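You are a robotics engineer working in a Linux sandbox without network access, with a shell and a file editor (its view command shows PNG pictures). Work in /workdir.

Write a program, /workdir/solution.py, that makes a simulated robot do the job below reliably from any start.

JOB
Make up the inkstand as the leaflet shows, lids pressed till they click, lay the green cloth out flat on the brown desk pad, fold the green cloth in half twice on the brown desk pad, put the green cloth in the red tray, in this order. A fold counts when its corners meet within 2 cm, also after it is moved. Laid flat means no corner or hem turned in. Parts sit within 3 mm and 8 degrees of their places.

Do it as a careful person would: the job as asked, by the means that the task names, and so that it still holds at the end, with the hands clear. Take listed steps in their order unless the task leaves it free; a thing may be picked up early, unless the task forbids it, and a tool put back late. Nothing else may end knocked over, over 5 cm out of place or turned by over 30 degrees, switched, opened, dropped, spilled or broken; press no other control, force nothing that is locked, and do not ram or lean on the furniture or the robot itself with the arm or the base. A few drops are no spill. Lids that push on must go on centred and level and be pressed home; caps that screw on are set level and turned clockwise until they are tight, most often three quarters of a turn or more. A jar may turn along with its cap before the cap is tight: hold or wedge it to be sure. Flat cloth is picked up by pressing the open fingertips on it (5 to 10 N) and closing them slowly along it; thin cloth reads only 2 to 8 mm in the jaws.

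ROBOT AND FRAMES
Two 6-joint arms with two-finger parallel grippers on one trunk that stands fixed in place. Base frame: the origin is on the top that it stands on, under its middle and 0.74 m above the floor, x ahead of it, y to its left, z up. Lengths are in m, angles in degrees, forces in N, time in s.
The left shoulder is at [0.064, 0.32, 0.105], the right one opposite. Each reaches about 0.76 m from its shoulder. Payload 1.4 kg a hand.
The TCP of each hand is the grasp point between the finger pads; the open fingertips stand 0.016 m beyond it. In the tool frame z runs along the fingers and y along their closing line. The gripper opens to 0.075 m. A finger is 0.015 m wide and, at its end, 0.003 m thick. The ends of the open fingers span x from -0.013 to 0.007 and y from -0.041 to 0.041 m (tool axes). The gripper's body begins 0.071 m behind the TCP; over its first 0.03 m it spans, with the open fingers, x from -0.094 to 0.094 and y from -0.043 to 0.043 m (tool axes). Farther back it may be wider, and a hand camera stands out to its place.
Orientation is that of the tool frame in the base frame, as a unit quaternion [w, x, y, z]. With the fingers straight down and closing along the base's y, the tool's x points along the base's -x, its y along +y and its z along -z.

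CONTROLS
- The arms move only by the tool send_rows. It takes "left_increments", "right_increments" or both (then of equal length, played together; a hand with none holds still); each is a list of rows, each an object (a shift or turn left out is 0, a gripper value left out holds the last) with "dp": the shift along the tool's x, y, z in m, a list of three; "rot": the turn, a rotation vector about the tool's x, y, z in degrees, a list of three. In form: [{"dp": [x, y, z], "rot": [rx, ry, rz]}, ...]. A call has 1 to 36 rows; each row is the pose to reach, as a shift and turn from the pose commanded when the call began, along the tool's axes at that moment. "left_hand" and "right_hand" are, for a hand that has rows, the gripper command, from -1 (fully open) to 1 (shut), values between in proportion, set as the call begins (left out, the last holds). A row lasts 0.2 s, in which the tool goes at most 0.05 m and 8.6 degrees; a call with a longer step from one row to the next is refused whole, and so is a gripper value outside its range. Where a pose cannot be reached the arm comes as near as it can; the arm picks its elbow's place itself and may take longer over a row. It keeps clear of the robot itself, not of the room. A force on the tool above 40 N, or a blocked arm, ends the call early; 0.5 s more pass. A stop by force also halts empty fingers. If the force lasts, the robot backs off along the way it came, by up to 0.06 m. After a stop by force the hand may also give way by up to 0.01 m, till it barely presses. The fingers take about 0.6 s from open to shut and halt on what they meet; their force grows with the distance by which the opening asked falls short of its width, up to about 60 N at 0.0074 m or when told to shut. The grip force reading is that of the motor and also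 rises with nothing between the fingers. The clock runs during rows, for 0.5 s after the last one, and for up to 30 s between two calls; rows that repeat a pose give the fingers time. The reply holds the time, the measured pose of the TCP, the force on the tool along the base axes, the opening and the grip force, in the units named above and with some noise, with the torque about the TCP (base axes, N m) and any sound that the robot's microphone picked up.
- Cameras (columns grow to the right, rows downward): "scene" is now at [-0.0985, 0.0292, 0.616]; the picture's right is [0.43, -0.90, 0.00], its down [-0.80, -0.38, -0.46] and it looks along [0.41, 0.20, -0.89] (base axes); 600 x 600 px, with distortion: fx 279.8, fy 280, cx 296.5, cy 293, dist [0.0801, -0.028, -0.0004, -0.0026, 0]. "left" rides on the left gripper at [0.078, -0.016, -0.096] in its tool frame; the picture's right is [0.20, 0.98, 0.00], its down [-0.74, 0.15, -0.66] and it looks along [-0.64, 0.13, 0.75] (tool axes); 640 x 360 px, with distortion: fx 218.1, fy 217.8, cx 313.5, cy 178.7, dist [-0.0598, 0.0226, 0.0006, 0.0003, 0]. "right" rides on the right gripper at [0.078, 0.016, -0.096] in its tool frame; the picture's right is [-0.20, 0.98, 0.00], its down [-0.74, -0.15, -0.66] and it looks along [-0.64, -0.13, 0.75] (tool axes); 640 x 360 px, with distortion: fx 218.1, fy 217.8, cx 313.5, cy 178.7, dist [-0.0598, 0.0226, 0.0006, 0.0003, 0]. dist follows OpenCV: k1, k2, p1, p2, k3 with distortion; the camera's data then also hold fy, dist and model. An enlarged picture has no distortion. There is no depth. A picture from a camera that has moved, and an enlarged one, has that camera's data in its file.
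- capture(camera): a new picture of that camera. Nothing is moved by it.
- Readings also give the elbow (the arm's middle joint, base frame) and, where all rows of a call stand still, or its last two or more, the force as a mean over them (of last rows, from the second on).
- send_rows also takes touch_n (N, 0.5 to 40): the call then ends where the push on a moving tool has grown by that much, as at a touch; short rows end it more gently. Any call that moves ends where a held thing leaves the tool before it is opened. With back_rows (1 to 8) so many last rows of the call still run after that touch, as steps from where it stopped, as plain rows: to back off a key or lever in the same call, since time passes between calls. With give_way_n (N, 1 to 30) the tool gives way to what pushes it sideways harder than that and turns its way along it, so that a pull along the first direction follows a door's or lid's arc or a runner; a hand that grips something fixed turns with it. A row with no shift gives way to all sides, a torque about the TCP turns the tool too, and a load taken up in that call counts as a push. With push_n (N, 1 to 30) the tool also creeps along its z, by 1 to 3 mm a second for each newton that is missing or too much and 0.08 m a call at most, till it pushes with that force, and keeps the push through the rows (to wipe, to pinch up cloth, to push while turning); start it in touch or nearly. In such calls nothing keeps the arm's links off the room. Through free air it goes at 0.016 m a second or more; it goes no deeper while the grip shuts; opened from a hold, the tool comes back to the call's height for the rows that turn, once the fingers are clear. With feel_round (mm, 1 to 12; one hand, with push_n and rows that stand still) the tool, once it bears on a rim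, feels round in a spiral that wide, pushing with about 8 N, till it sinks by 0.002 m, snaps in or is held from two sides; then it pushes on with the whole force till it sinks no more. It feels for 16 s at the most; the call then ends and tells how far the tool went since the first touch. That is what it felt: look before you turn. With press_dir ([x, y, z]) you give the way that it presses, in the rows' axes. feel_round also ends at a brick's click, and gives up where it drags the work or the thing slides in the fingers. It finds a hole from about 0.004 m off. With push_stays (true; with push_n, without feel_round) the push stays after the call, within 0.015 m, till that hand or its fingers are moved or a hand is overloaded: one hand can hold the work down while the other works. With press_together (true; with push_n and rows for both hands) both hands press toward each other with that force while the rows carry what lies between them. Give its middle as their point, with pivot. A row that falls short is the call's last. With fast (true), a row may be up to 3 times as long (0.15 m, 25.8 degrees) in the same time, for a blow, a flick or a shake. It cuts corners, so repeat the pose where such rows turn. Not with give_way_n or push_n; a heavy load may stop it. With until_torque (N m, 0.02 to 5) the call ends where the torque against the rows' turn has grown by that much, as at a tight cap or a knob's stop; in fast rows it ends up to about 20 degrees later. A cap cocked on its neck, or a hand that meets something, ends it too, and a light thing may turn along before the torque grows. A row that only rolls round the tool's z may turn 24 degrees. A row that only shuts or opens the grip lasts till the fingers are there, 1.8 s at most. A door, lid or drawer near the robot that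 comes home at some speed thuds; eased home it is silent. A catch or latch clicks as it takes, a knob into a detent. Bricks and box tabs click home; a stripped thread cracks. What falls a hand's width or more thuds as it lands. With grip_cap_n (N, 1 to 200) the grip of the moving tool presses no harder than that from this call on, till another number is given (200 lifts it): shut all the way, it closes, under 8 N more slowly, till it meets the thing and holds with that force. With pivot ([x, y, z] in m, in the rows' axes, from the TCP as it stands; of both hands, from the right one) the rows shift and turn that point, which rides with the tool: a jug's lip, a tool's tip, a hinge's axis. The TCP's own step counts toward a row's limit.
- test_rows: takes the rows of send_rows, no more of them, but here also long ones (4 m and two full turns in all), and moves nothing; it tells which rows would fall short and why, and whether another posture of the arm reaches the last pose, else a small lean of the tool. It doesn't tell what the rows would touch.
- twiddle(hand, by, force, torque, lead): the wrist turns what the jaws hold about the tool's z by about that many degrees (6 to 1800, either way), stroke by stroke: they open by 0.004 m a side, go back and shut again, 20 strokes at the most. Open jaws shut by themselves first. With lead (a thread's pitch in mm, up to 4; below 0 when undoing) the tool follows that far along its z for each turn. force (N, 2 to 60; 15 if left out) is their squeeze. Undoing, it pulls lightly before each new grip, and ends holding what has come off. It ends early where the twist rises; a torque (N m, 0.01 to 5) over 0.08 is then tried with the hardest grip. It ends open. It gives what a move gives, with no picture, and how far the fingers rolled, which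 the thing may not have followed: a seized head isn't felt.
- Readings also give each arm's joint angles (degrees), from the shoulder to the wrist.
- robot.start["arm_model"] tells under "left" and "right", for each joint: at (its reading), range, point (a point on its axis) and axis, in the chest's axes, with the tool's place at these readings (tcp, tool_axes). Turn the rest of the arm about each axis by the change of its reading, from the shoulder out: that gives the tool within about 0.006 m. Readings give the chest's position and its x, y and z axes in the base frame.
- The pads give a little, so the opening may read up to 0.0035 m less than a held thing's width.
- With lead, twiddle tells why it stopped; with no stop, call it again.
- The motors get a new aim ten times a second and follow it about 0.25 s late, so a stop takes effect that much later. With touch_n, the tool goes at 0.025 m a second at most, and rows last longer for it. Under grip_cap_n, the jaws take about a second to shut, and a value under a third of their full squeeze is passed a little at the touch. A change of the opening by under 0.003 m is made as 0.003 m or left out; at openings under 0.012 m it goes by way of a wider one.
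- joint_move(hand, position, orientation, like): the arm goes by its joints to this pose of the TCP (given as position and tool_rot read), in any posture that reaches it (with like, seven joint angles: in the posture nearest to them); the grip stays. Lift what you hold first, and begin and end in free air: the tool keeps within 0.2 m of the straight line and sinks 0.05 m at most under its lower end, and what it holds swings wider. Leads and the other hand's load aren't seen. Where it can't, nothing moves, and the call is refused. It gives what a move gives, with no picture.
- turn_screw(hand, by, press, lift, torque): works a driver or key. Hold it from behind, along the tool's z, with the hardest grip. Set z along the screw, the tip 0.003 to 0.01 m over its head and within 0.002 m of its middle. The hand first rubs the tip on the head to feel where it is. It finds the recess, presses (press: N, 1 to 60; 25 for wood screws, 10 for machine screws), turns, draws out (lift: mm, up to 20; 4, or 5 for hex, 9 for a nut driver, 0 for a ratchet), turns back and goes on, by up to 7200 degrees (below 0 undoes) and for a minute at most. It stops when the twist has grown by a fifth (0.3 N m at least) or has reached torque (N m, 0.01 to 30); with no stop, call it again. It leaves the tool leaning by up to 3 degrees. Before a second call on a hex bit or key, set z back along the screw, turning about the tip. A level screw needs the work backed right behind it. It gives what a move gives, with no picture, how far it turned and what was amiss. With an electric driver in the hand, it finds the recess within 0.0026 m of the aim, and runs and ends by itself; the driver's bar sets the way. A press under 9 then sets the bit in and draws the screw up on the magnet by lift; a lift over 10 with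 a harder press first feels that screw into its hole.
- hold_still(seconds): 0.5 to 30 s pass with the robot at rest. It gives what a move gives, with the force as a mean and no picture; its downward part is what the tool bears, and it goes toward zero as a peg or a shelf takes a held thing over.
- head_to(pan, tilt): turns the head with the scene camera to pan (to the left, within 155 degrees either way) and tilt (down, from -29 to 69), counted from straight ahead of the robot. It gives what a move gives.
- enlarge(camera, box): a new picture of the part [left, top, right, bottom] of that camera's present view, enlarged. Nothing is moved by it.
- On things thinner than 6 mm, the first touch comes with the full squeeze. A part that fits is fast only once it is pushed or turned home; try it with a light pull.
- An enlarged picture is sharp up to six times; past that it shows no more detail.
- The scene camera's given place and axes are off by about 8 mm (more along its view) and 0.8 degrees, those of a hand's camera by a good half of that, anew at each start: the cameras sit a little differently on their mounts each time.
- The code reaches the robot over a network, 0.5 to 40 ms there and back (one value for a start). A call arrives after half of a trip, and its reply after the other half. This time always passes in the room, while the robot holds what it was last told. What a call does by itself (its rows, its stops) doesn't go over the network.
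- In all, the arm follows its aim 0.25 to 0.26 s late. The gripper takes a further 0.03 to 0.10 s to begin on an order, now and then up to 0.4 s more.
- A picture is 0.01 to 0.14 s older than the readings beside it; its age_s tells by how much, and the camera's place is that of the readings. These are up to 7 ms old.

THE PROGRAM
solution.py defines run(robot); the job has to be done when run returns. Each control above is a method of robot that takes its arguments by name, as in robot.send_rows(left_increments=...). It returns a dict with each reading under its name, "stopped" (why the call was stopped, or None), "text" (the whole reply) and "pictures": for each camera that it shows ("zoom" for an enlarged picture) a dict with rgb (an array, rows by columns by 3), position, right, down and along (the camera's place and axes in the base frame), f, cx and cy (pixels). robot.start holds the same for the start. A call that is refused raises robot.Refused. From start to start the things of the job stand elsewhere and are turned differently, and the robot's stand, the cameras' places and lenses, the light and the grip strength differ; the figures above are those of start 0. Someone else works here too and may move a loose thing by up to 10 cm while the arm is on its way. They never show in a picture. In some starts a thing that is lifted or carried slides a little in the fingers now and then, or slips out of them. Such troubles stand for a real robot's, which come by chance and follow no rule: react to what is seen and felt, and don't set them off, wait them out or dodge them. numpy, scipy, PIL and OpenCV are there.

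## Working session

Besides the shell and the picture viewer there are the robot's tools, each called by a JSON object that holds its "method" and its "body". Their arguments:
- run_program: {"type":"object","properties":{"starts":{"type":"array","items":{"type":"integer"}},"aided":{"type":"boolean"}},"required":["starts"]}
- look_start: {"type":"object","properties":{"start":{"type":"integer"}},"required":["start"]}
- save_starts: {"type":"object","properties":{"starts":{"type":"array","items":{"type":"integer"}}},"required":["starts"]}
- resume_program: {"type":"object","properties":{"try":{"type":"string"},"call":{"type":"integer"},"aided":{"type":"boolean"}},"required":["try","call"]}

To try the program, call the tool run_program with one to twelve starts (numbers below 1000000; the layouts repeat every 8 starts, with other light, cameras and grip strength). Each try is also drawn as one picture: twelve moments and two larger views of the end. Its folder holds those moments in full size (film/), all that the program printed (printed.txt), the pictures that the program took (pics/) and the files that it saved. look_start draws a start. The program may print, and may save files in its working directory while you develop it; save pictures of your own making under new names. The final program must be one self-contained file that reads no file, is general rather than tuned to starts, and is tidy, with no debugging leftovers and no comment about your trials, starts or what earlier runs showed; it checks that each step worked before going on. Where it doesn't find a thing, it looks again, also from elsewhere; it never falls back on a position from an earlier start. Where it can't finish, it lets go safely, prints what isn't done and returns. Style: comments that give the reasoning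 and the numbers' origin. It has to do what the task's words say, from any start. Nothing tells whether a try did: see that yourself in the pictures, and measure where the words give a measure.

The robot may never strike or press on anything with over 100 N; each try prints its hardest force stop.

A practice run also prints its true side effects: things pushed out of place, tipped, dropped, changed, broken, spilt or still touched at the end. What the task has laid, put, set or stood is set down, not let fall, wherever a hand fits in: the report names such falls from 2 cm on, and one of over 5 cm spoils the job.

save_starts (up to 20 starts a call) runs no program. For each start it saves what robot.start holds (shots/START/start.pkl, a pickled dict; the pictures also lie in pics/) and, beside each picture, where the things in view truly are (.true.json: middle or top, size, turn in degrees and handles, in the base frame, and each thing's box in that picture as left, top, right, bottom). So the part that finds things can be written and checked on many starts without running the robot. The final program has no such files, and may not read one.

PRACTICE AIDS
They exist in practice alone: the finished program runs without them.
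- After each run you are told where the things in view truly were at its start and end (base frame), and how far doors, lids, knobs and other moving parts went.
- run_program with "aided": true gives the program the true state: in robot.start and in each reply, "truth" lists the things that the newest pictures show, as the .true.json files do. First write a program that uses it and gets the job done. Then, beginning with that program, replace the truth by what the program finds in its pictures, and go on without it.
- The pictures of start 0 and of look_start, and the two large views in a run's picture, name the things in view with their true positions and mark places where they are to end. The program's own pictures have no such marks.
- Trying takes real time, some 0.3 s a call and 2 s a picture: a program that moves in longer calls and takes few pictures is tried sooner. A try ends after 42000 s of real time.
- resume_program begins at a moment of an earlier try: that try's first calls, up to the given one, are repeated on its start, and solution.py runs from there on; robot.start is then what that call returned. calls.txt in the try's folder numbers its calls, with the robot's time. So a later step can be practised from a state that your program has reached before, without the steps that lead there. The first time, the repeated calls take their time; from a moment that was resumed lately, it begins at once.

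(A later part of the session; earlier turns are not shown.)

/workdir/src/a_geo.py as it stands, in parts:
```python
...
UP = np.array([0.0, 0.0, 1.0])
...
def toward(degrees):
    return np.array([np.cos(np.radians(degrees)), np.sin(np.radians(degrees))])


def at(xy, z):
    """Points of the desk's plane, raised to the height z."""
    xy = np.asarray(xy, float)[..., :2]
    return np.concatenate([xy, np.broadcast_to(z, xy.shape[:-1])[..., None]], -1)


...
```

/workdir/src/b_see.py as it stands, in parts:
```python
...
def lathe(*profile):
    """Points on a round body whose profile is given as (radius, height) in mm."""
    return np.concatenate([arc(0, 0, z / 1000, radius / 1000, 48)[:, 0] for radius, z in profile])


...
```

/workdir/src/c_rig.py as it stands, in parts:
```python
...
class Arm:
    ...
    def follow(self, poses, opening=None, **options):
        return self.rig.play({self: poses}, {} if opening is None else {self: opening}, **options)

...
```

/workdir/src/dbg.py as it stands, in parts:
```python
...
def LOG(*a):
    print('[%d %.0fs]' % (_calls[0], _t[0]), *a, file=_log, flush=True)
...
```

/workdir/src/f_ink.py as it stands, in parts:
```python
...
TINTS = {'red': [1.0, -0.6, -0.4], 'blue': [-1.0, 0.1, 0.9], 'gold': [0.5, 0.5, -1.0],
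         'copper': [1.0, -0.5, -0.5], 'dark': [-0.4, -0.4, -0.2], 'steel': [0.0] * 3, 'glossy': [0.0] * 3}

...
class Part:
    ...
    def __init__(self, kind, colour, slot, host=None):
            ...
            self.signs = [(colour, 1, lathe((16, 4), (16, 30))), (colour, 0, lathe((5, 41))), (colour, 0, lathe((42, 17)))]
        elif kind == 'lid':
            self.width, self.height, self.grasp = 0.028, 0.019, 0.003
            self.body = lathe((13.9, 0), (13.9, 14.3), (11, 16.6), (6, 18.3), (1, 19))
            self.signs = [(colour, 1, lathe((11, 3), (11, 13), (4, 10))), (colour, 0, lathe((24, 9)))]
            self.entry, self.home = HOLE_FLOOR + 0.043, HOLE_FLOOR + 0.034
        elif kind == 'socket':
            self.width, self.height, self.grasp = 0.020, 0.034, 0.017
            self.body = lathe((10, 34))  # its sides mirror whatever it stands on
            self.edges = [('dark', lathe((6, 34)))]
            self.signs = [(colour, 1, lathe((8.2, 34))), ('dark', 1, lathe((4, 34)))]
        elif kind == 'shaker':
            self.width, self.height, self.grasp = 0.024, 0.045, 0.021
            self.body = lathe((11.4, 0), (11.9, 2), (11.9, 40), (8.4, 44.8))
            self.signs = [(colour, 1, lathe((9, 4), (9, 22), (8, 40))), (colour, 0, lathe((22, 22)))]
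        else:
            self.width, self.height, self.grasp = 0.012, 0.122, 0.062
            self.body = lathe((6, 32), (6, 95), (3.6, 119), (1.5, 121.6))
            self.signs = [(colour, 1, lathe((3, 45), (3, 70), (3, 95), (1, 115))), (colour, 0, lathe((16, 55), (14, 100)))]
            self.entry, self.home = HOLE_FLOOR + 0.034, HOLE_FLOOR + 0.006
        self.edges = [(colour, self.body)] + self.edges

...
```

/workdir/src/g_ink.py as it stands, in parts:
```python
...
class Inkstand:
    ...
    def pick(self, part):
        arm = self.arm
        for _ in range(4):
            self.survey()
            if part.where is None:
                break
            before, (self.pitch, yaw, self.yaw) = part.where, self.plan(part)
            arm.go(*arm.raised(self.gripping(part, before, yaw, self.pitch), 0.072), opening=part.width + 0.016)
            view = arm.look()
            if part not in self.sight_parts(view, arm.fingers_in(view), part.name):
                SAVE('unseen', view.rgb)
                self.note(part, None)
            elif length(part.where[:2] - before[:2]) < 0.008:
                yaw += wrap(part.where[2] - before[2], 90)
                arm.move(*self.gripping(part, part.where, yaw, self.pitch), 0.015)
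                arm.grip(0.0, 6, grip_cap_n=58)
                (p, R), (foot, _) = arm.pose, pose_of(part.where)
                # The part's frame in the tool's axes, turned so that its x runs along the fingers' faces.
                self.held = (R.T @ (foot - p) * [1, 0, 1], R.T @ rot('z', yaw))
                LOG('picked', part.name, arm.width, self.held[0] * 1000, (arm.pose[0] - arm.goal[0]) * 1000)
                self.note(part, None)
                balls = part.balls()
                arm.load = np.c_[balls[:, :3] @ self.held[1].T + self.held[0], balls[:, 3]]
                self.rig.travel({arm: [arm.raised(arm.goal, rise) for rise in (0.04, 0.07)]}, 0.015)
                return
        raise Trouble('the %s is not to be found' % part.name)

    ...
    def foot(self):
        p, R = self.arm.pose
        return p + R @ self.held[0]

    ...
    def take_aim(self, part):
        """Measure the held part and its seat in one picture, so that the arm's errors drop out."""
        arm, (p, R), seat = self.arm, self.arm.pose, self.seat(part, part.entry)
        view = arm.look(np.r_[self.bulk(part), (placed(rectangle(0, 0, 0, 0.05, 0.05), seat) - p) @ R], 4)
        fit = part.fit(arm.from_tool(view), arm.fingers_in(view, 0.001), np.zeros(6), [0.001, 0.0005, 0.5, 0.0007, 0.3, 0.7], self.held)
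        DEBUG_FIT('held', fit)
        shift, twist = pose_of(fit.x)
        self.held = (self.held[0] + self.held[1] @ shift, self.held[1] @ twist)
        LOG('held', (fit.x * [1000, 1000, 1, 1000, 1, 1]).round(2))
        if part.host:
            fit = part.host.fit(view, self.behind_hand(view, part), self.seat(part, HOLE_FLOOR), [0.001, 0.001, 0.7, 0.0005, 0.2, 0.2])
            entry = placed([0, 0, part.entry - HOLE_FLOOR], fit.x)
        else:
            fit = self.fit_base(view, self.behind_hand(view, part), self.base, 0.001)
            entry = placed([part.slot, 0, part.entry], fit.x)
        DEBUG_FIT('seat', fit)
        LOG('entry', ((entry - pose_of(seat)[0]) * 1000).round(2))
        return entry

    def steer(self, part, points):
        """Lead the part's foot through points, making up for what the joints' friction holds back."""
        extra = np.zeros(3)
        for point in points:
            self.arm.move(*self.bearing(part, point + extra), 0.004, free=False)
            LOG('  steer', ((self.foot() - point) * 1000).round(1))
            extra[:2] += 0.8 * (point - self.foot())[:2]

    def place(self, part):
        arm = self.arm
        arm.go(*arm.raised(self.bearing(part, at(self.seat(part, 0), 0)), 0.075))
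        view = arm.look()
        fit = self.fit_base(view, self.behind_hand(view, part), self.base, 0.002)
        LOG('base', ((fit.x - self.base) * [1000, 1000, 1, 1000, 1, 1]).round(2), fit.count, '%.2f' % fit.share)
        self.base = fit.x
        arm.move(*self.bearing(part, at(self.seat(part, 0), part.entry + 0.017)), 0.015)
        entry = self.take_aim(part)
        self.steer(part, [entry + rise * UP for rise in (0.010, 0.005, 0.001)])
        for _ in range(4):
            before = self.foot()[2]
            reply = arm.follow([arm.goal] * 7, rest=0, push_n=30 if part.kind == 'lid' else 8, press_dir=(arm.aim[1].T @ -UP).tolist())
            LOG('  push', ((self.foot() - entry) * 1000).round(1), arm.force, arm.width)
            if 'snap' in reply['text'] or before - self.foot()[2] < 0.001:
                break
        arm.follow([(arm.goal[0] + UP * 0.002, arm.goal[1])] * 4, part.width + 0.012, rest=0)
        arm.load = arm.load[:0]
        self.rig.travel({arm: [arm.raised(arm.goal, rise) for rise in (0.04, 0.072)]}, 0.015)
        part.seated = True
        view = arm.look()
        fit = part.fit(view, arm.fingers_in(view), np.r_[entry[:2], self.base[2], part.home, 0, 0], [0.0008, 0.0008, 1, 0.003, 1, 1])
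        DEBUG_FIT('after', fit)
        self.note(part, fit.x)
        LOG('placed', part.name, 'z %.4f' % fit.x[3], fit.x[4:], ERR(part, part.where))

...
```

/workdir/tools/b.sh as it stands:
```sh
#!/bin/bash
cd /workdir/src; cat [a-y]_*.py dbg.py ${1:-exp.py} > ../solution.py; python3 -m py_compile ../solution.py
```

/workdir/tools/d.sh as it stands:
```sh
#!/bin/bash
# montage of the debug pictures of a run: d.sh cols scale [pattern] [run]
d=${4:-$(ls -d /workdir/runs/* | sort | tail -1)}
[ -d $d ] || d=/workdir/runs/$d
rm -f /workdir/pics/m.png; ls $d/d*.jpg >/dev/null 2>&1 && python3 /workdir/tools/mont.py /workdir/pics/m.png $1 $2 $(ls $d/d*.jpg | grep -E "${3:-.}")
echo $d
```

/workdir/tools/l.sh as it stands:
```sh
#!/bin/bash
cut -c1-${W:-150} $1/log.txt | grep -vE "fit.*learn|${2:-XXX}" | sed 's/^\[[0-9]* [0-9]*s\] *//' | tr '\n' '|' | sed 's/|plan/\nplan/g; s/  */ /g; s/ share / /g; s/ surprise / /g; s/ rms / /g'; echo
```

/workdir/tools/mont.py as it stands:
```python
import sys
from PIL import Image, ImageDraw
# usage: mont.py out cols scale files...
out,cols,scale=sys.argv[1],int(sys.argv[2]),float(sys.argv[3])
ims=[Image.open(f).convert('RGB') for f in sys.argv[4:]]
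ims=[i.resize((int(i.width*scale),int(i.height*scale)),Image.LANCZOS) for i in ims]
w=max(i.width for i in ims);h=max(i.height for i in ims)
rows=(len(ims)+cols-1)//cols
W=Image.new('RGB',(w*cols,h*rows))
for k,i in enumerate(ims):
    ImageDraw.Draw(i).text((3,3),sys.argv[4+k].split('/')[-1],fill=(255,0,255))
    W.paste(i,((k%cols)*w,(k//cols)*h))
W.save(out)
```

View /workdir/pics/m.png

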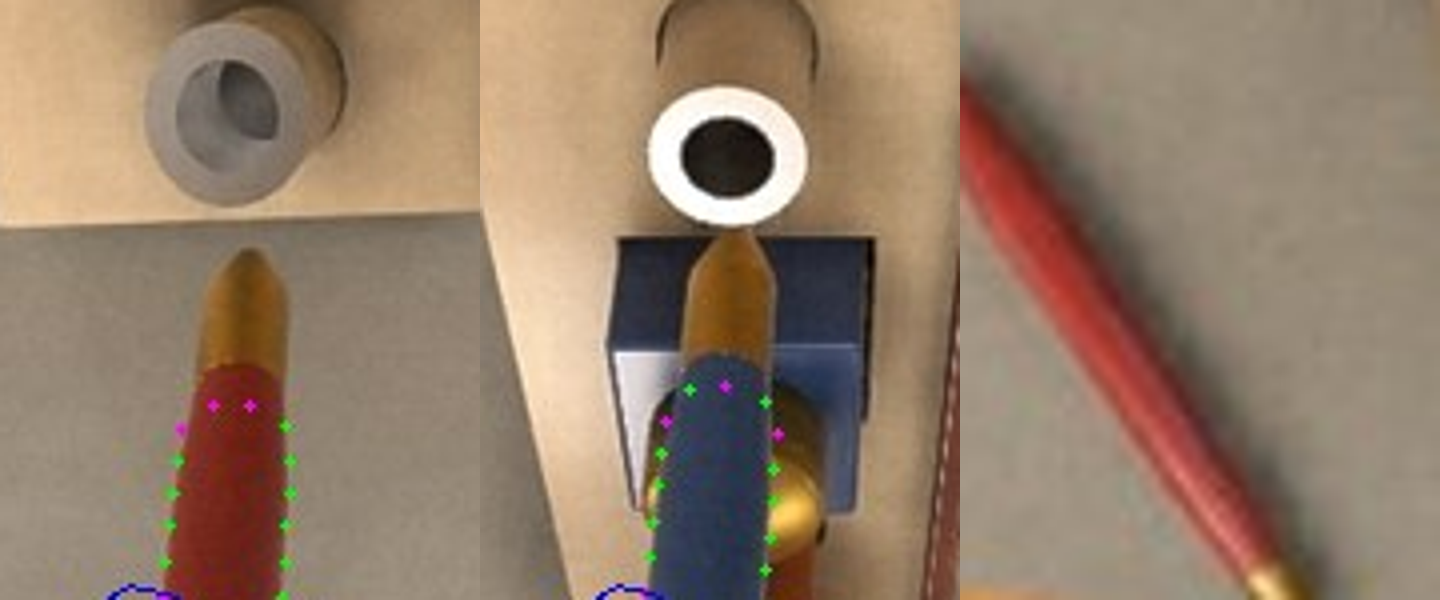

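```bash
cd /workdir && python3 - <<'E'
s=open('src/f_ink.py').read()
s=s.replace("lathe((6, 32), (6, 95)","lathe((5.2, 26), (6, 45), (6, 95)")
s=s.replace("""            self.body = lathe((10, 34))  # its sides mirror whatever it stands on
            self.edges = [('dark', lathe((6, 34)))]""","""            self.body = lathe((9.4, 0), (10, 3), (10, 34))
            self.edges = [('glossy', lathe((10, 34))), ('glossy', lathe((6, 34)))]""")
s=s.replace("'dark': [-0.4, -0.4, -0.2], ","")
open('src/f_ink.py','w').write(s)
s=open('src/g_ink.py').read()
s=s.replace("entry = self.take_aim(part)\n","entry = self.take_aim(part)\n        off = at(0.002 * toward(_calls[0] * 77), 0); LOG('off', off * 1000)\n").replace("[entry + rise * UP","[entry + off + rise * UP")
s=s.replace('''        for _ in range(4):
            before = self.foot()[2]''','''        reply = arm.follow([arm.goal] * 7, rest=0, push_n=30 if part.kind == 'lid' else 8, feel_round=4, press_dir=(arm.aim[1].T @ -UP).tolist())
        LOG('  feel %.0f' % reply['t'], ((self.foot() - entry) * 1000).round(1), arm.force, arm.width)
        for _ in range(0 if 'snap' in reply['text'] else 4):
            before = self.foot()[2]''')
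s=s.replace("[0.001, 0.0005, 0.5, 0.0007, 0.3, 0.7]","[0.0015, 0.0005, 0.5, 0.0015, 0.2, 0.3]")
s=s.replace("            LOG('  steer'","            if point is points[-1]: LOG('  steer %.0f' % _t[0]")
open('src/g_ink.py','w').write(s)
E
tools/b.sh
```

```text
(no output)
```

{"method": "run_program", "body": {"starts": [3], "aided": true}}

```text
start 3: the program ran to its end; ended at 832 s after 430 calls; force stops 0; side effects: none; picture: runs/048_start3/film.png
truly, at the start (base frame, m): inkstand base middle [0.092, 0.551, 0.015], turned 105.0 degrees; inkwell middle [0.281, 0.644, 0.027], turned 92.0 degrees; pen socket middle [0.368, 0.53, 0.022], turned 87.0 degrees; desk pen middle [0.344, 0.481, 0.066], turned 87.0 degrees; inkwell middle [0.353, 0.64, 0.027], turned 83.0 degrees; pen socket middle [0.253, 0.537, 0.022], turned 87.0 degrees; desk pen middle [0.272, 0.485, 0.066], turned 87.0 degrees; sand shaker middle [0.311, 0.534, 0.028], turned 87.0 degrees; inkwell lid middle [0.349, 0.581, 0.015], turned 87.0 degrees; inkwell lid middle [0.278, 0.584, 0.015], turned 87.0 degrees; green cloth middle [0.185, 0.217, 0.025], its own corners [[0.276, 0.157, 0.006], [0.256, 0.236, 0.001], [0.128, 0.3, 0.001], [0.152, 0.144, 0.001]], 18% lying open; brown desk pad top [0.2, 0.215, 0.0], turned 90.0 degrees; red tray inside top [0.245, -0.132, 0.005], turned 84.0 degrees; inkstand parts tray middle [0.313, 0.568, 0.019], turned 87.0 degrees; red tray middle [0.245, -0.132, 0.011], turned 84.0 degrees; inkstand leaflet middle [-0.14, 0.514, 0.133], turned 88.0 degrees
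truly, at the end (base frame, m): inkstand base middle [0.092, 0.551, 0.015], turned 105.0 degrees; inkwell middle [0.106, 0.502, 0.038], turned 105.0 degrees; pen socket middle [0.067, 0.646, 0.029], turned 113.0 degrees; desk pen middle [0.117, 0.454, 0.079], turned 135.0 degrees; inkwell middle [0.08, 0.598, 0.034], turned 105.0 degrees; pen socket middle [0.118, 0.457, 0.029], turned 124.0 degrees; desk pen middle [0.068, 0.645, 0.079], turned 139.0 degrees; sand shaker middle [0.092, 0.551, 0.035], turned 137.0 degrees; inkwell lid middle [0.08, 0.598, 0.057], turned 177.0 degrees; inkwell lid middle [0.108, 0.494, 0.06], turned 170.0 degrees; green cloth middle [0.185, 0.217, 0.025], its own corners [[0.276, 0.157, 0.006], [0.256, 0.236, 0.001], [0.128, 0.3, 0.001], [0.152, 0.144, 0.001]], 18% lying open; brown desk pad top [0.2, 0.215, 0.0], turned 90.0 degrees; red tray inside top [0.245, -0.132, 0.005], turned 84.0 degrees; red tray middle [0.245, -0.132, 0.011], turned 84.0 degrees; inkstand parts tray middle [0.313, 0.568, 0.019], turned 87.0 degrees; inkstand leaflet middle [-0.14, 0.514, 0.133], turned 88.0 degrees
```

```bash
cd /workdir && d=$(tools/d.sh 6 0.5 'held|seat|after|unseen'); W=330 tools/l.sh $d 'fit|base'
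```

```text
True|sight blue pen [0.3443 0.4814 0. ] sure 0.73 0.71 found 0.71 err [0.3 0.4 0.1] tilt 0
plan red inkwell [ 1.17 15. 82.69 104.99]|sight red inkwell [ 0.3485 0.6414 82.8615] sure 0.56 0.56 found 0.56 err [-4.5 1.4 -0.6] tilt 0 yaw -0.1|picked red inkwell 0.0374 [ 6.5375 -0. 34.0582] [ 0.2118 -0.1188 -0.3096]|held [ 2.26 -0.02 -0.04 -2.68 0.06 -0.5 ]|entry [-1.12 -0.09 0.46]|off [-1.4142 -1.4142 0. ]|steer 74 [1.1 1.2 0.2]|>> send_rows ['the left tool went since the first touch: [0.0006, -0.0002, 0.0002]']|feel 92 [ 0.2 -0.8 -11.1] [ 0.7 -1.8 10.6] 0.0374|push [ 0.3 -0.8 -11.2] [ 0. -0.9 8.6] 0.0374|placed red inkwell z 0.0134 [-0.2372 -0.1848] err [-2.7 -0.3 0.9] tilt 0 yaw -0.2
plan blue inkwell [ 1.39 10. 91.26 104.7 ]|sight blue inkwell [0.2768 0.6443 2.1452] sure 0.59 0.79 found 0.79 err [-4.2 0.3 -0.7] tilt 0 yaw 0.1|picked blue inkwell 0.0374 [ 4.5775 -0. 34.7358] [-0.7385 0.0199 -0.6033]|held [ 1.87 -0.07 -0.03 -1.14 0.08 -0.18]|entry [ 0.32 0.04 -0.24]|off [-0.1395 1.9951 0. ]|steer 115 [ 0.1 -0. 1.8]|>> send_rows ['the left tool went since the first touch: [-0.0021, -0.0021, -0.0112]', 'stopped in row 7 (left hand): it sank and bears again, or is held from two sides; the commanded pose is now the measured one']|TROUBLE stopped in row 7 (left hand): it sank and bears again, or is held from two sides; the commanded pose is now the measured one 0.0374 [0.1034 0.5006 0.0327]|sight blue inkwell [ 0.1111 0.4941 -1.4 ] sure 0.63 0.58 found 0.58 err [ 5.1 -8.9 -12.5] tilt 22 yaw -16.4|sight blue inkwell [0.089 0.5108 4.162 ] sure 0.31 0.51 found 0.51 err [-17. 7.8 -12.4] tilt 22 yaw -10.8|sight blue inkwell [ 0.1064 0.4988 19.1182] sure 0.56 0.53 found 0.53 err [ 0.4 -4.2 -12.5] tilt 22 yaw 4.1|TROUBLE the blue inkwell is not to be found 0.075 [0.2485 0.6492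 0.1561]|sight blue inkwell [ 0.1113 0.4941 -2.494 ] sure 0.64 0.54 found 0.54 err [ 5.3 -8.9 -12.5] tilt 22 yaw -17.5|sight blue inkwell [ 0.1064 0.4987 10.4719] sure 0.56 0.55 found 0.55 err [ 0.4 -4.3 -12.5] tilt 22 yaw -4.5|TROUBLE the blue inkwell is not to be found 0.075 [0.2498 0.6465 0.1545]|sight blue inkwell [ 0.1108 0.4945 -0.1508] sure 0.63 0.56 found 0.56 err [ 4.8 -8.5 -12.5] tilt 22 yaw -15.2|sight blue inkwell [ 0.0882 0.5112 -1.3773] sure 0.33 0.51 found 0.51 err [-17.8 8.2 -12.4] tilt 22 yaw -16.4|sight blue inkwell [ 0.1063 0.4989 19.4277] sure 0.57 0.53 found 0.53 err [ 0.3 -4.1 -12.5] tilt 22 yaw 4.4|TROUBLE the blue inkwell is not to be found 0.075 [0.2461 0.6459 0.1549]|sight blue inkwell [ 0.1113 0.4945 -0.1641] sure 0.62 0.55 found 0.55 err [ 5.3 -8.5 -12.5] tilt 22 yaw -15.2|sight blue inkwell [0.089 0.511 1.8754] sure 0.32 0.51 found 0.51 err [-17. 8. -12.4] tilt 22 yaw -13.1|sight blue inkwell [ 0.1065 0.4994 18.923 ] sure 0.57 0.52 found 0.52 err [ 0.5 -3.6 -12.5] tilt 22 yaw 3.9
plan gold lid [ 1.36 10. -5.82 86.19]|picked gold lid 0.0268 [ 2.514 -0. 18.07 ] [ 1.6784 -0.0073 -1.5684]|held [ 0.6 -0.09 0.02 -2.52 0. 0.08]|entry [-0.49 -0.95 1.21]|off [-1.9951 -0.1395 0. ]|steer 274 [ 0.1 -0.2 1.6]|>> send_rows ['the left tool went since the first touch: [0.0005, -0.0003, -0.0001]']|feel 291 [-1.2 -1.1 -0.6] [-1. -2.9 7.9] 0.0268|push [-0.9 -3.3 -6.1] [-1.4 -0.9 25.4] 0.0269|push [-1.7 -3.5 -8.6] [-0.8 0.4 31.3] 0.0271|push [-1.4 -3.3 -8.6] [-1.7 -1.8 28.4] 0.0271|placed gold lid z 0.0482 [0.1564 0.1759] err [-1.1 -0.7 0.7] tilt 0|sight blue inkwell [ 0.1104 0.4945 -0.6882] sure 0.64 0.54 found 0.54 err [ 4.4 -8.5 -12.5] tilt 22 yaw -15.7|sight blue inkwell [0.1063 0.499 9.6729] sure 0.56 0.53 found 0.53 err [ 0.3 -4. -12.5] tilt 22 yaw -5.3
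plan gold lid [ 1.44 5. 12.64 78.4 ]|sight gold lid [ 0.4368 0.5063 -0. ] sure 0.50 0.54 found 0.54 err [158.8 -77.7 -0.5] tilt 0|picked gold lid 0.0264 [ 0.4526 0. 20.5708] [ 0.5941 -1.1718 1.073 ]|held [ 0.18 0.01 -0. -2.08 -0.02 0.04]|entry [ 2.08 -0.4 -0.16]|off [-1.782 0.908 0. ]|steer 349 [ 0.7 -0.9 2.8]|>> send_rows ['the left tool went since the first touch: [0.0005, 0.0009, -0.001]']|feel 366 [-1.7 1.3 2.9] [-1.3 -2.3 7.6] 0.0264|push [-2.3 -1. -1.9] [-0.2 2.6 29.5] 0.0264|push [-2.5 -1.1 -2.1] [ 0. 2. 30.9] 0.0264|placed gold lid z 0.0555 [-0.1028 0.5182] err [-0.5 1. -3. ] tilt 7|sight blue inkwell [ 0.0763 0.5202 16.9997] sure 0.17 0.53 found 0.53 err [-28.7 19.2 -11.4] tilt 21 yaw 2.0
plan steel socket [ 1.38 10. 76.88 88.99]|picked steel socket 0.0185 [ 3.2875 0. 35.216 ] [-0.206 0.1068 -0.1985]|held [ 2.83 0.22 0.05 -3.59 0.04 0.2 ]|entry [-0.06 -0.51 0.99]|off [1.4142 1.4142 0. ]|steer 422 [ 0.3 -0.6 -1.1]|>> send_rows ['the left tool went since the first touch: [0.0002, 0.0001, -0.0002]']|feel 439 [ 1.6 0.8 -0.9] [ 0.5 1.4 10.4] 0.0182|push [ 1.1 0.8 -0.9] [0.3 0.1 8.7] 0.0182|placed steel socket z 0.0125 [ 0.0257 -0.9128] err [-2.5 0.7 0.5] tilt 0
plan steel socket [ 1.48 0. 61.11 100.79]|sight steel socket [ 0.0593 0.6522 -0. ] sure 0.44 0.79 found 0.79 err [-7.7 7.2 -6.9] tilt 0|picked steel socket 0.0178 [-0.1624 -0. 34.6214] [ 0.4307 -0.9183 -0.6145]|held [ 1.32 -0.11 0.02 -1.92 -0.23 0.16]|entry [ 0.33 0.31 -1.03]|off [-1.5321 -1.2856 0. ]|steer 492 [ 0.8 -0.2 -1.1]|>> send_rows ['the left tool went since the first touch: [0.0014, -0.0005, -0.0022]']|feel 509 [ -0.1 0.7 -12.1] [-2.8 0.2 11.6] 0.0178|push [ 0. 0.7 -12.1] [-3.6 0. 10. ] 0.0178|placed steel socket z 0.0095 [ 0.74 -0.3932] err [-0.2 0.7 -2.5] tilt 0
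plan copper shaker [ 1.46 5. 73.04 92.61]|picked copper shaker 0.0 [ 1.5189 0. 38.1159] [ 0.5586 -0.2095 0.6502]|held [-2.76 -0.67 0. -2.26 -0. -0.01]|entry [0.19 2.14 0.04]|off [1.6383 1.1472 0. ]|steer 563 [-0.2 0.8 0. ]|>> send_rows ['the left tool went since the first touch: [-0.0005, -0.0019, -0.0112]', 'stopped in row 7 (left hand): it sank and bears again, or is held from two sides; the commanded pose is now the measured one']|TROUBLE stopped in row 7 (left hand): it sank and bears again, or is held from two sides; the commanded pose is now the measured one 0.0 [0.0918 0.5466 0.013 ]
plan copper shaker [ 1.31 15. 43.52 92.87]|picked copper shaker 0.0226 [ 7.9182 -0. 37.2254] [0.1731 1.4339 0.0045]|>> send_rows ['stopped in row 5 (left hand): the held thing left the tool; the commanded pose is now the measured one']|TROUBLE stopped in row 5 (left hand): the held thing left the tool; the commanded pose is now the measured one 0.0 [0.3712 0.5984 0.076 ]
plan copper shaker [ 1.31 15. 43.4 92.87]|picked copper shaker 0.0226 [ 5.0594 -0. 37.0753] [-1.7283 -0.6713 -0.8917]|held [ 2.12 0.1 0.02 -3.66 0.18 0.07]|entry [-0.56 0.48 0.12]|off [-0.4838 1.9406 0. ]|steer 660 [-0.9 0.3 0.4]|>> send_rows ['the left tool went since the first touch: [-0.0002, -0.0001, 0.0001]']|feel 679 [ -1.7 1.8 -12.7] [ 0.2 -3.8 8.7] 0.0226|push [ -1.8 1.8 -12.7] [ 0.3 -3.6 8.1] 0.0226|placed copper shaker z 0.0208 [-0.9888 0.0276] err [-1.4 0.4 8.3] tilt 0|sight blue inkwell [ 0.1036 0.4977 14.5988] sure 0.22 0.51 found 0.51 err [ -2.4 -4.3 -11.5] tilt 22 yaw -0.4
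plan red pen [ 1.32 15. 41.05 88.93]|sight red pen [0.2752 0.489 0. ] sure 0.42 0.73 found 0.73 err [ 3.2 4. -0.1] tilt 0|picked red pen 0.0112 [18.7505 -0. 77.8592] [0.5261 1.2371 1.0569]|held [-2.03 -0.42 -0. -0.77 0.07 0.05]|entry [-1.09 -0.1 0.43]|off [ 0.3129 -1.9754 0. ]|steer 732 [-0.7 -0.2 -0.9]|>> send_rows ['the left tool went since the first touch: [0.0002, 0.0, 0.0]']|feel 751 [ -0.1 -2.3 -26.4] [ 0.3 2.7 12.2] 0.0113|push [ -0.2 -2.2 -26.2] [-0.5 -0.9 10.4] 0.0114|placed red pen z 0.0203 [1.541 2.1425] err [-1.2 -1.1 2.2] tilt 2
plan blue pen [ 1.16 15. 32.54 80.73]|sight blue pen [0.3411 0.4806 0. ] sure 0.65 0.73 found 0.73 err [-2.9 -0.4 0. ] tilt 0|sight blue pen [0.3487 0.487 0. ] sure 0.34 0.56 found 0.56 err [ 4.7 6. -0.1] tilt 0|picked blue pen 0.0114 [16.8965 -0. 76.8261] [-1.1302 0.5159 -0.4328]|held [-1.03 0. -0. -1.86 -0.01 -0.01]|entry [ 0.44 -0.1 -0.36]|off [-0.1395 1.9951 0. ]|steer 805 [ 0. -0.1 1.3]|>> send_rows ['the left tool went since the first touch: [0.0003, 0.0004, -0.0002]']|feel 827 [ -0.8 0.4 -27.5] [-0.6 0.9 10.3] 0.0114|push [ -1.5 1. -27.6] [ 1.4 -0.5 10. ] 0.0114|placed blue pen z 0.0146 [-0.0341 -0.6331] err [ 1.2 -0.9 -3.4] tilt 3|
```

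```bash
cd /workdir && wc -l src/* tools/* && cat src/a_geo.py
```

```text
   215 src/a_geo.py
   274 src/b_see.py
   315 src/c_rig.py
   107 src/d_cal.py
    89 src/dbg.py
    16 src/exp.py
    25 src/exp_cal.txt
    25 src/exp_cloth.txt
    17 src/exp_release.txt
   118 src/f_ink.py
   224 src/g_ink.py
   120 src/m_cloth.py
   284 src/n_cloth.py
    17 src/x_tmp.py
     2 tools/b.sh
    45 tools/ba.py
    52 tools/base_geo.py
  1827 tools/basefits.pkl
    37 tools/common.py
     6 tools/d.sh
    27 tools/ds.py
     5 tools/dsl.py
    22 tools/kin0.py
     2 tools/l.sh
     5 tools/last.sh
    22 tools/lib.py
    13 tools/mont.py
    23 tools/replay.py
    37 tools/shape.py
     8 tools/t.py
    30 tools/tips.py
    37 tools/truecam.py
  4046 total
import copy

import cv2
import numpy as np
from scipy import ndimage
from scipy.spatial.distance import cdist
from scipy.spatial.transform import Rotation


class Trouble(Exception):
    """A step has not gone as it should."""


# ---------------------------------------------------------------- geometry

UP = np.array([0.0, 0.0, 1.0])


def rot(axis, degrees):
    c, s = np.cos(np.radians(degrees)), np.sin(np.radians(degrees))
    if axis == 'x':
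        return np.array([[1, 0, 0], [0, c, -s], [0, s, c]])
    if axis == 'y':
        return np.array([[c, 0, s], [0, 1, 0], [-s, 0, c]])
    return np.array([[c, -s, 0], [s, c, 0], [0, 0, 1]])


def turn(vector):
    return Rotation.from_rotvec(np.array(vector, float), degrees=True).as_matrix()


def turn_of(R):
    return Rotation.from_matrix(R).as_rotvec(degrees=True)


def wrap(angle, period=360.0):
    return (angle + period / 2) % period - period / 2


def length(v):
    return np.linalg.norm(v, axis=-1)


def unit(v):
    return v / np.maximum(length(v), 1e-12)[..., None]


def heading(v):
    return float(np.degrees(np.arctan2(v[1], v[0])))


def toward(degrees):
    return np.array([np.cos(np.radians(degrees)), np.sin(np.radians(degrees))])


def at(xy, z):
    """Points of the desk's plane, raised to the height z."""
    xy = np.asarray(xy, float)[..., :2]
    return np.concatenate([xy, np.broadcast_to(z, xy.shape[:-1])[..., None]], -1)


def down(yaw, pitch=0.0, roll=0.0):
    """Fingers down, the hand's camera facing the heading yaw; pitch swings the tips that way."""
    return rot('z', yaw) @ rot('y', -pitch) @ rot('x', roll) @ np.diag([-1.0, 1.0, -1.0])


def pose_of(where):
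    """The pose (p, R) of a place, which is (x, y, yaw) and may go on with z and tilts about x and y."""
    x, y, yaw, z, *tilts = np.r_[where, 0, 0, 0][:6]
    return np.array([x, y, z]), turn([*tilts, 0]) @ rot('z', yaw)


def placed(points, where):
    """Points given in a thing's own axes, for the thing standing at this place."""
    p, R = pose_of(where)
    return np.asarray(points, float) @ R.T + p


# -------------------------------------------------------------- kinematics

# Link sizes and ranges as robot.start['arm_model'] gives them; its third joint does not move.
FOOT = {'left': np.array([0.06, 0.30, 0.105]), 'right': np.array([0.06, -0.30, 0.105])}
SHOULDER_OUT, UPPER_ARM, FOREARM, WRIST = 0.02, 0.264, np.array([0.245, 0.0, 0.06]), 0.074
TCP_FROM_WRIST = np.array([0.044, 0.0, 0.1663])
RANGES = np.array([[-148, 173], [-88, 118], [2, 175], [-88, 88], [2, 178], [-118, 118]], float)
ELBOW_STRAIGHT = np.degrees(np.arctan2(FOREARM[2], FOREARM[0]))
MIRROR = {'left': -1.0, 'right': 1.0}


def forward(side, q):
    """Pose (p, R) of the TCP at the joint angles q."""
    m = MIRROR[side]
    R = rot('z', m * q[0])
    p = FOOT[side] + R[:, 0] * SHOULDER_OUT
    for angle, link in ((q[1], [0, 0, UPPER_ARM]), (q[2] - 90, FOREARM), (q[3], [WRIST, 0, 0])):
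        R = R @ rot('y', angle)
        p = p + R @ link
    R = R @ rot('z', m * (90 - q[4])) @ rot('x', m * q[5]) @ rot('y', 90)
    return p + R @ TCP_FROM_WRIST, R


def inverse(side, p, R):
    """Joint angles (elbow up) for a pose of the TCP; too far out, the arm is just stretched."""
    m = MIRROR[side]
    wrist = p - R @ TCP_FROM_WRIST - FOOT[side]
    azimuth = heading(wrist)
    R = rot('z', -azimuth) @ R
    swing = np.degrees(np.arcsin(np.clip(R[1, 2], -1, 1)))
    pitch = wrap(heading([R[0, 2], -R[2, 2]]) - 90) + 90
    out = length(wrist[:2]) - SHOULDER_OUT - WRIST * np.cos(np.radians(pitch))
    up = wrist[2] + WRIST * np.sin(np.radians(pitch))
    span, fore = np.hypot(out, up), length(FOREARM)
    bend = np.arccos(np.clip((span ** 2 - UPPER_ARM ** 2 - fore ** 2) / (2 * UPPER_ARM * fore), -1, 1))
    lift = np.arccos(np.clip((span ** 2 + UPPER_ARM ** 2 - fore ** 2) / (2 * UPPER_ARM * span), -1, 1))
    shoulder, elbow = np.degrees(np.arctan2(out, up) - lift), np.degrees(bend) + ELBOW_STRAIGHT
    roll = heading(((rot('y', pitch) @ rot('z', swing)).T @ R[:, 1])[1:])
    return np.array([m * azimuth, shoulder, elbow, pitch - shoulder - elbow + 90, 90 - m * swing, m * roll])


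def margin(side, p, R):
    """Degrees left to the nearest joint limit; a nearly straight elbow counts as one."""
    q = inverse(side, p, R)
    return min((q - RANGES[:, 0]).min(), (RANGES[:, 1] - q).min(), q[2] - ELBOW_STRAIGHT - 10)


def chain(a, b, n):
    """A row of n balls (x, y, z, radius) from the ball a to the ball b."""
    return np.linspace(np.asarray(a, float), np.asarray(b, float), n)


def gap(balls, others):
    """The least distance between two sets of balls."""
    return (cdist(balls[:, :3], others[:, :3]) - balls[:, 3:] - others[:, 3]).min() if len(others) else 1.0


def hand_balls(side, p, R, opening):
    """Balls that fill the gripper and its camera, laid over their pictures from the head."""
    camera_y, jaw = MIRROR[side] * 0.016, opening / 2
    balls = [chain([0.078, camera_y, -0.096, 0.020], [0.078, camera_y, -0.096, 0.020], 1),
             chain([0.055, camera_y, -0.108, 0.010], [0.0, 0.0, -0.135, 0.010], 4),
             chain([-0.044, 0, -0.115, 0.036], [-0.044, 0, -0.175, 0.042], 3)]
    for s in (-1, 1):
        balls += [chain([-0.005, s * 0.028, -0.086, 0.017], [-0.080, s * 0.028, -0.086, 0.017], 5),
                  chain([0.001, s * (jaw + 0.003), 0.004, 0.005], [-0.004, s * (jaw + 0.014), -0.055, 0.014], 6),
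                  chain([-0.012, s * (jaw + 0.003), -0.016, 0.004], [-0.045, s * (jaw + 0.008), -0.062, 0.010], 4)]
    balls = np.concatenate(balls)
    return np.c_[balls[:, :3] @ R.T + p, balls[:, 3]]


def link_balls(side, p, R):
    """Balls that fill an arm: first its foot and upper arm, then its forearm and wrist.

    They are as wide as the room that the robot keeps clear of itself, as test_rows tells it.
    """
    q, (x, y, _) = inverse(side, p, R), FOOT[side]
    plane = rot('z', MIRROR[side] * q[0])
    shoulder = FOOT[side] + plane[:, 0] * SHOULDER_OUT
    elbow = shoulder + plane @ rot('y', q[1]) @ [0, 0, UPPER_ARM]
    wrist = elbow + plane @ rot('y', q[1] + q[2] - 90) @ FOREARM
    return (np.r_[chain([x, y - 0.075, 0.03, 0.043], [x, y + 0.075, 0.03, 0.043], 7),
                  chain([x, y, 0.02, 0.06], [x, y, 0.08, 0.064], 3), chain([*shoulder, 0.046], [*elbow, 0.040], 9)],
            np.r_[chain([*elbow, 0.062], [*wrist, 0.056], 8),
                  chain([*wrist, 0.056], [*(p - R @ TCP_FROM_WRIST), 0.056], 3)])


# ----------------------------------------------------------- least squares

def jacobian(function, x, steps):
    base = function(x)
    return base, np.stack([(function(x + step) - base) / step.sum() for step in np.diag(steps)], -1)


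class Estimate:
    """Named groups of unknowns with priors, fitted to all observations by robust Gauss-Newton."""

    def __init__(self):
        self.slots, self.terms = {}, []
        self.x, self.prior, self.sd, self.cov = np.zeros(0), np.zeros(0), np.zeros(0), np.zeros((0, 0))

    def add(self, name, value, sd):
        old, sd = len(self.x), np.asarray(sd, float)
        value = np.broadcast_to(value, sd.shape)
        self.slots[name] = np.arange(old, old + len(sd))
        self.x, self.prior, self.sd = np.r_[self.x, value], np.r_[self.prior, value], np.r_[self.sd, sd]
        cov = np.diag(self.sd ** 2)
        cov[:old, :old] = self.cov
        self.cov = cov

    def __getitem__(self, name):
        return self.x[self.slots[name]]

    def index(self, names):
        return np.concatenate([self.slots[name] for name in names])

    def belief(self, names):
        i = self.index(names)
        return self.x[i], self.cov[np.ix_(i, i)]

    def observe(self, names, residual):
        """Take in one more observation; residual gives its misfit in standard deviations."""
        self.terms.append((self.index(names), residual))
        for _ in range(12):
            H, g = np.diag(self.sd ** -2), (self.x - self.prior) * self.sd ** -2
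            for i, term in self.terms:
                r, J = jacobian(term, self.x[i], self.sd[i] * 1e-3)
                weight = 1 / (1 + (r / max(1.5, 2 * np.median(np.abs(r)))) ** 2)
                H[np.ix_(i, i)] += J.T @ (J * weight[:, None])
                g[i] += J.T @ (r * weight)
            self.cov = np.linalg.inv(H)
            step = self.cov @ g
            self.x = self.x - step
            if np.abs(step / self.sd).max() < 0.01:
                break
```

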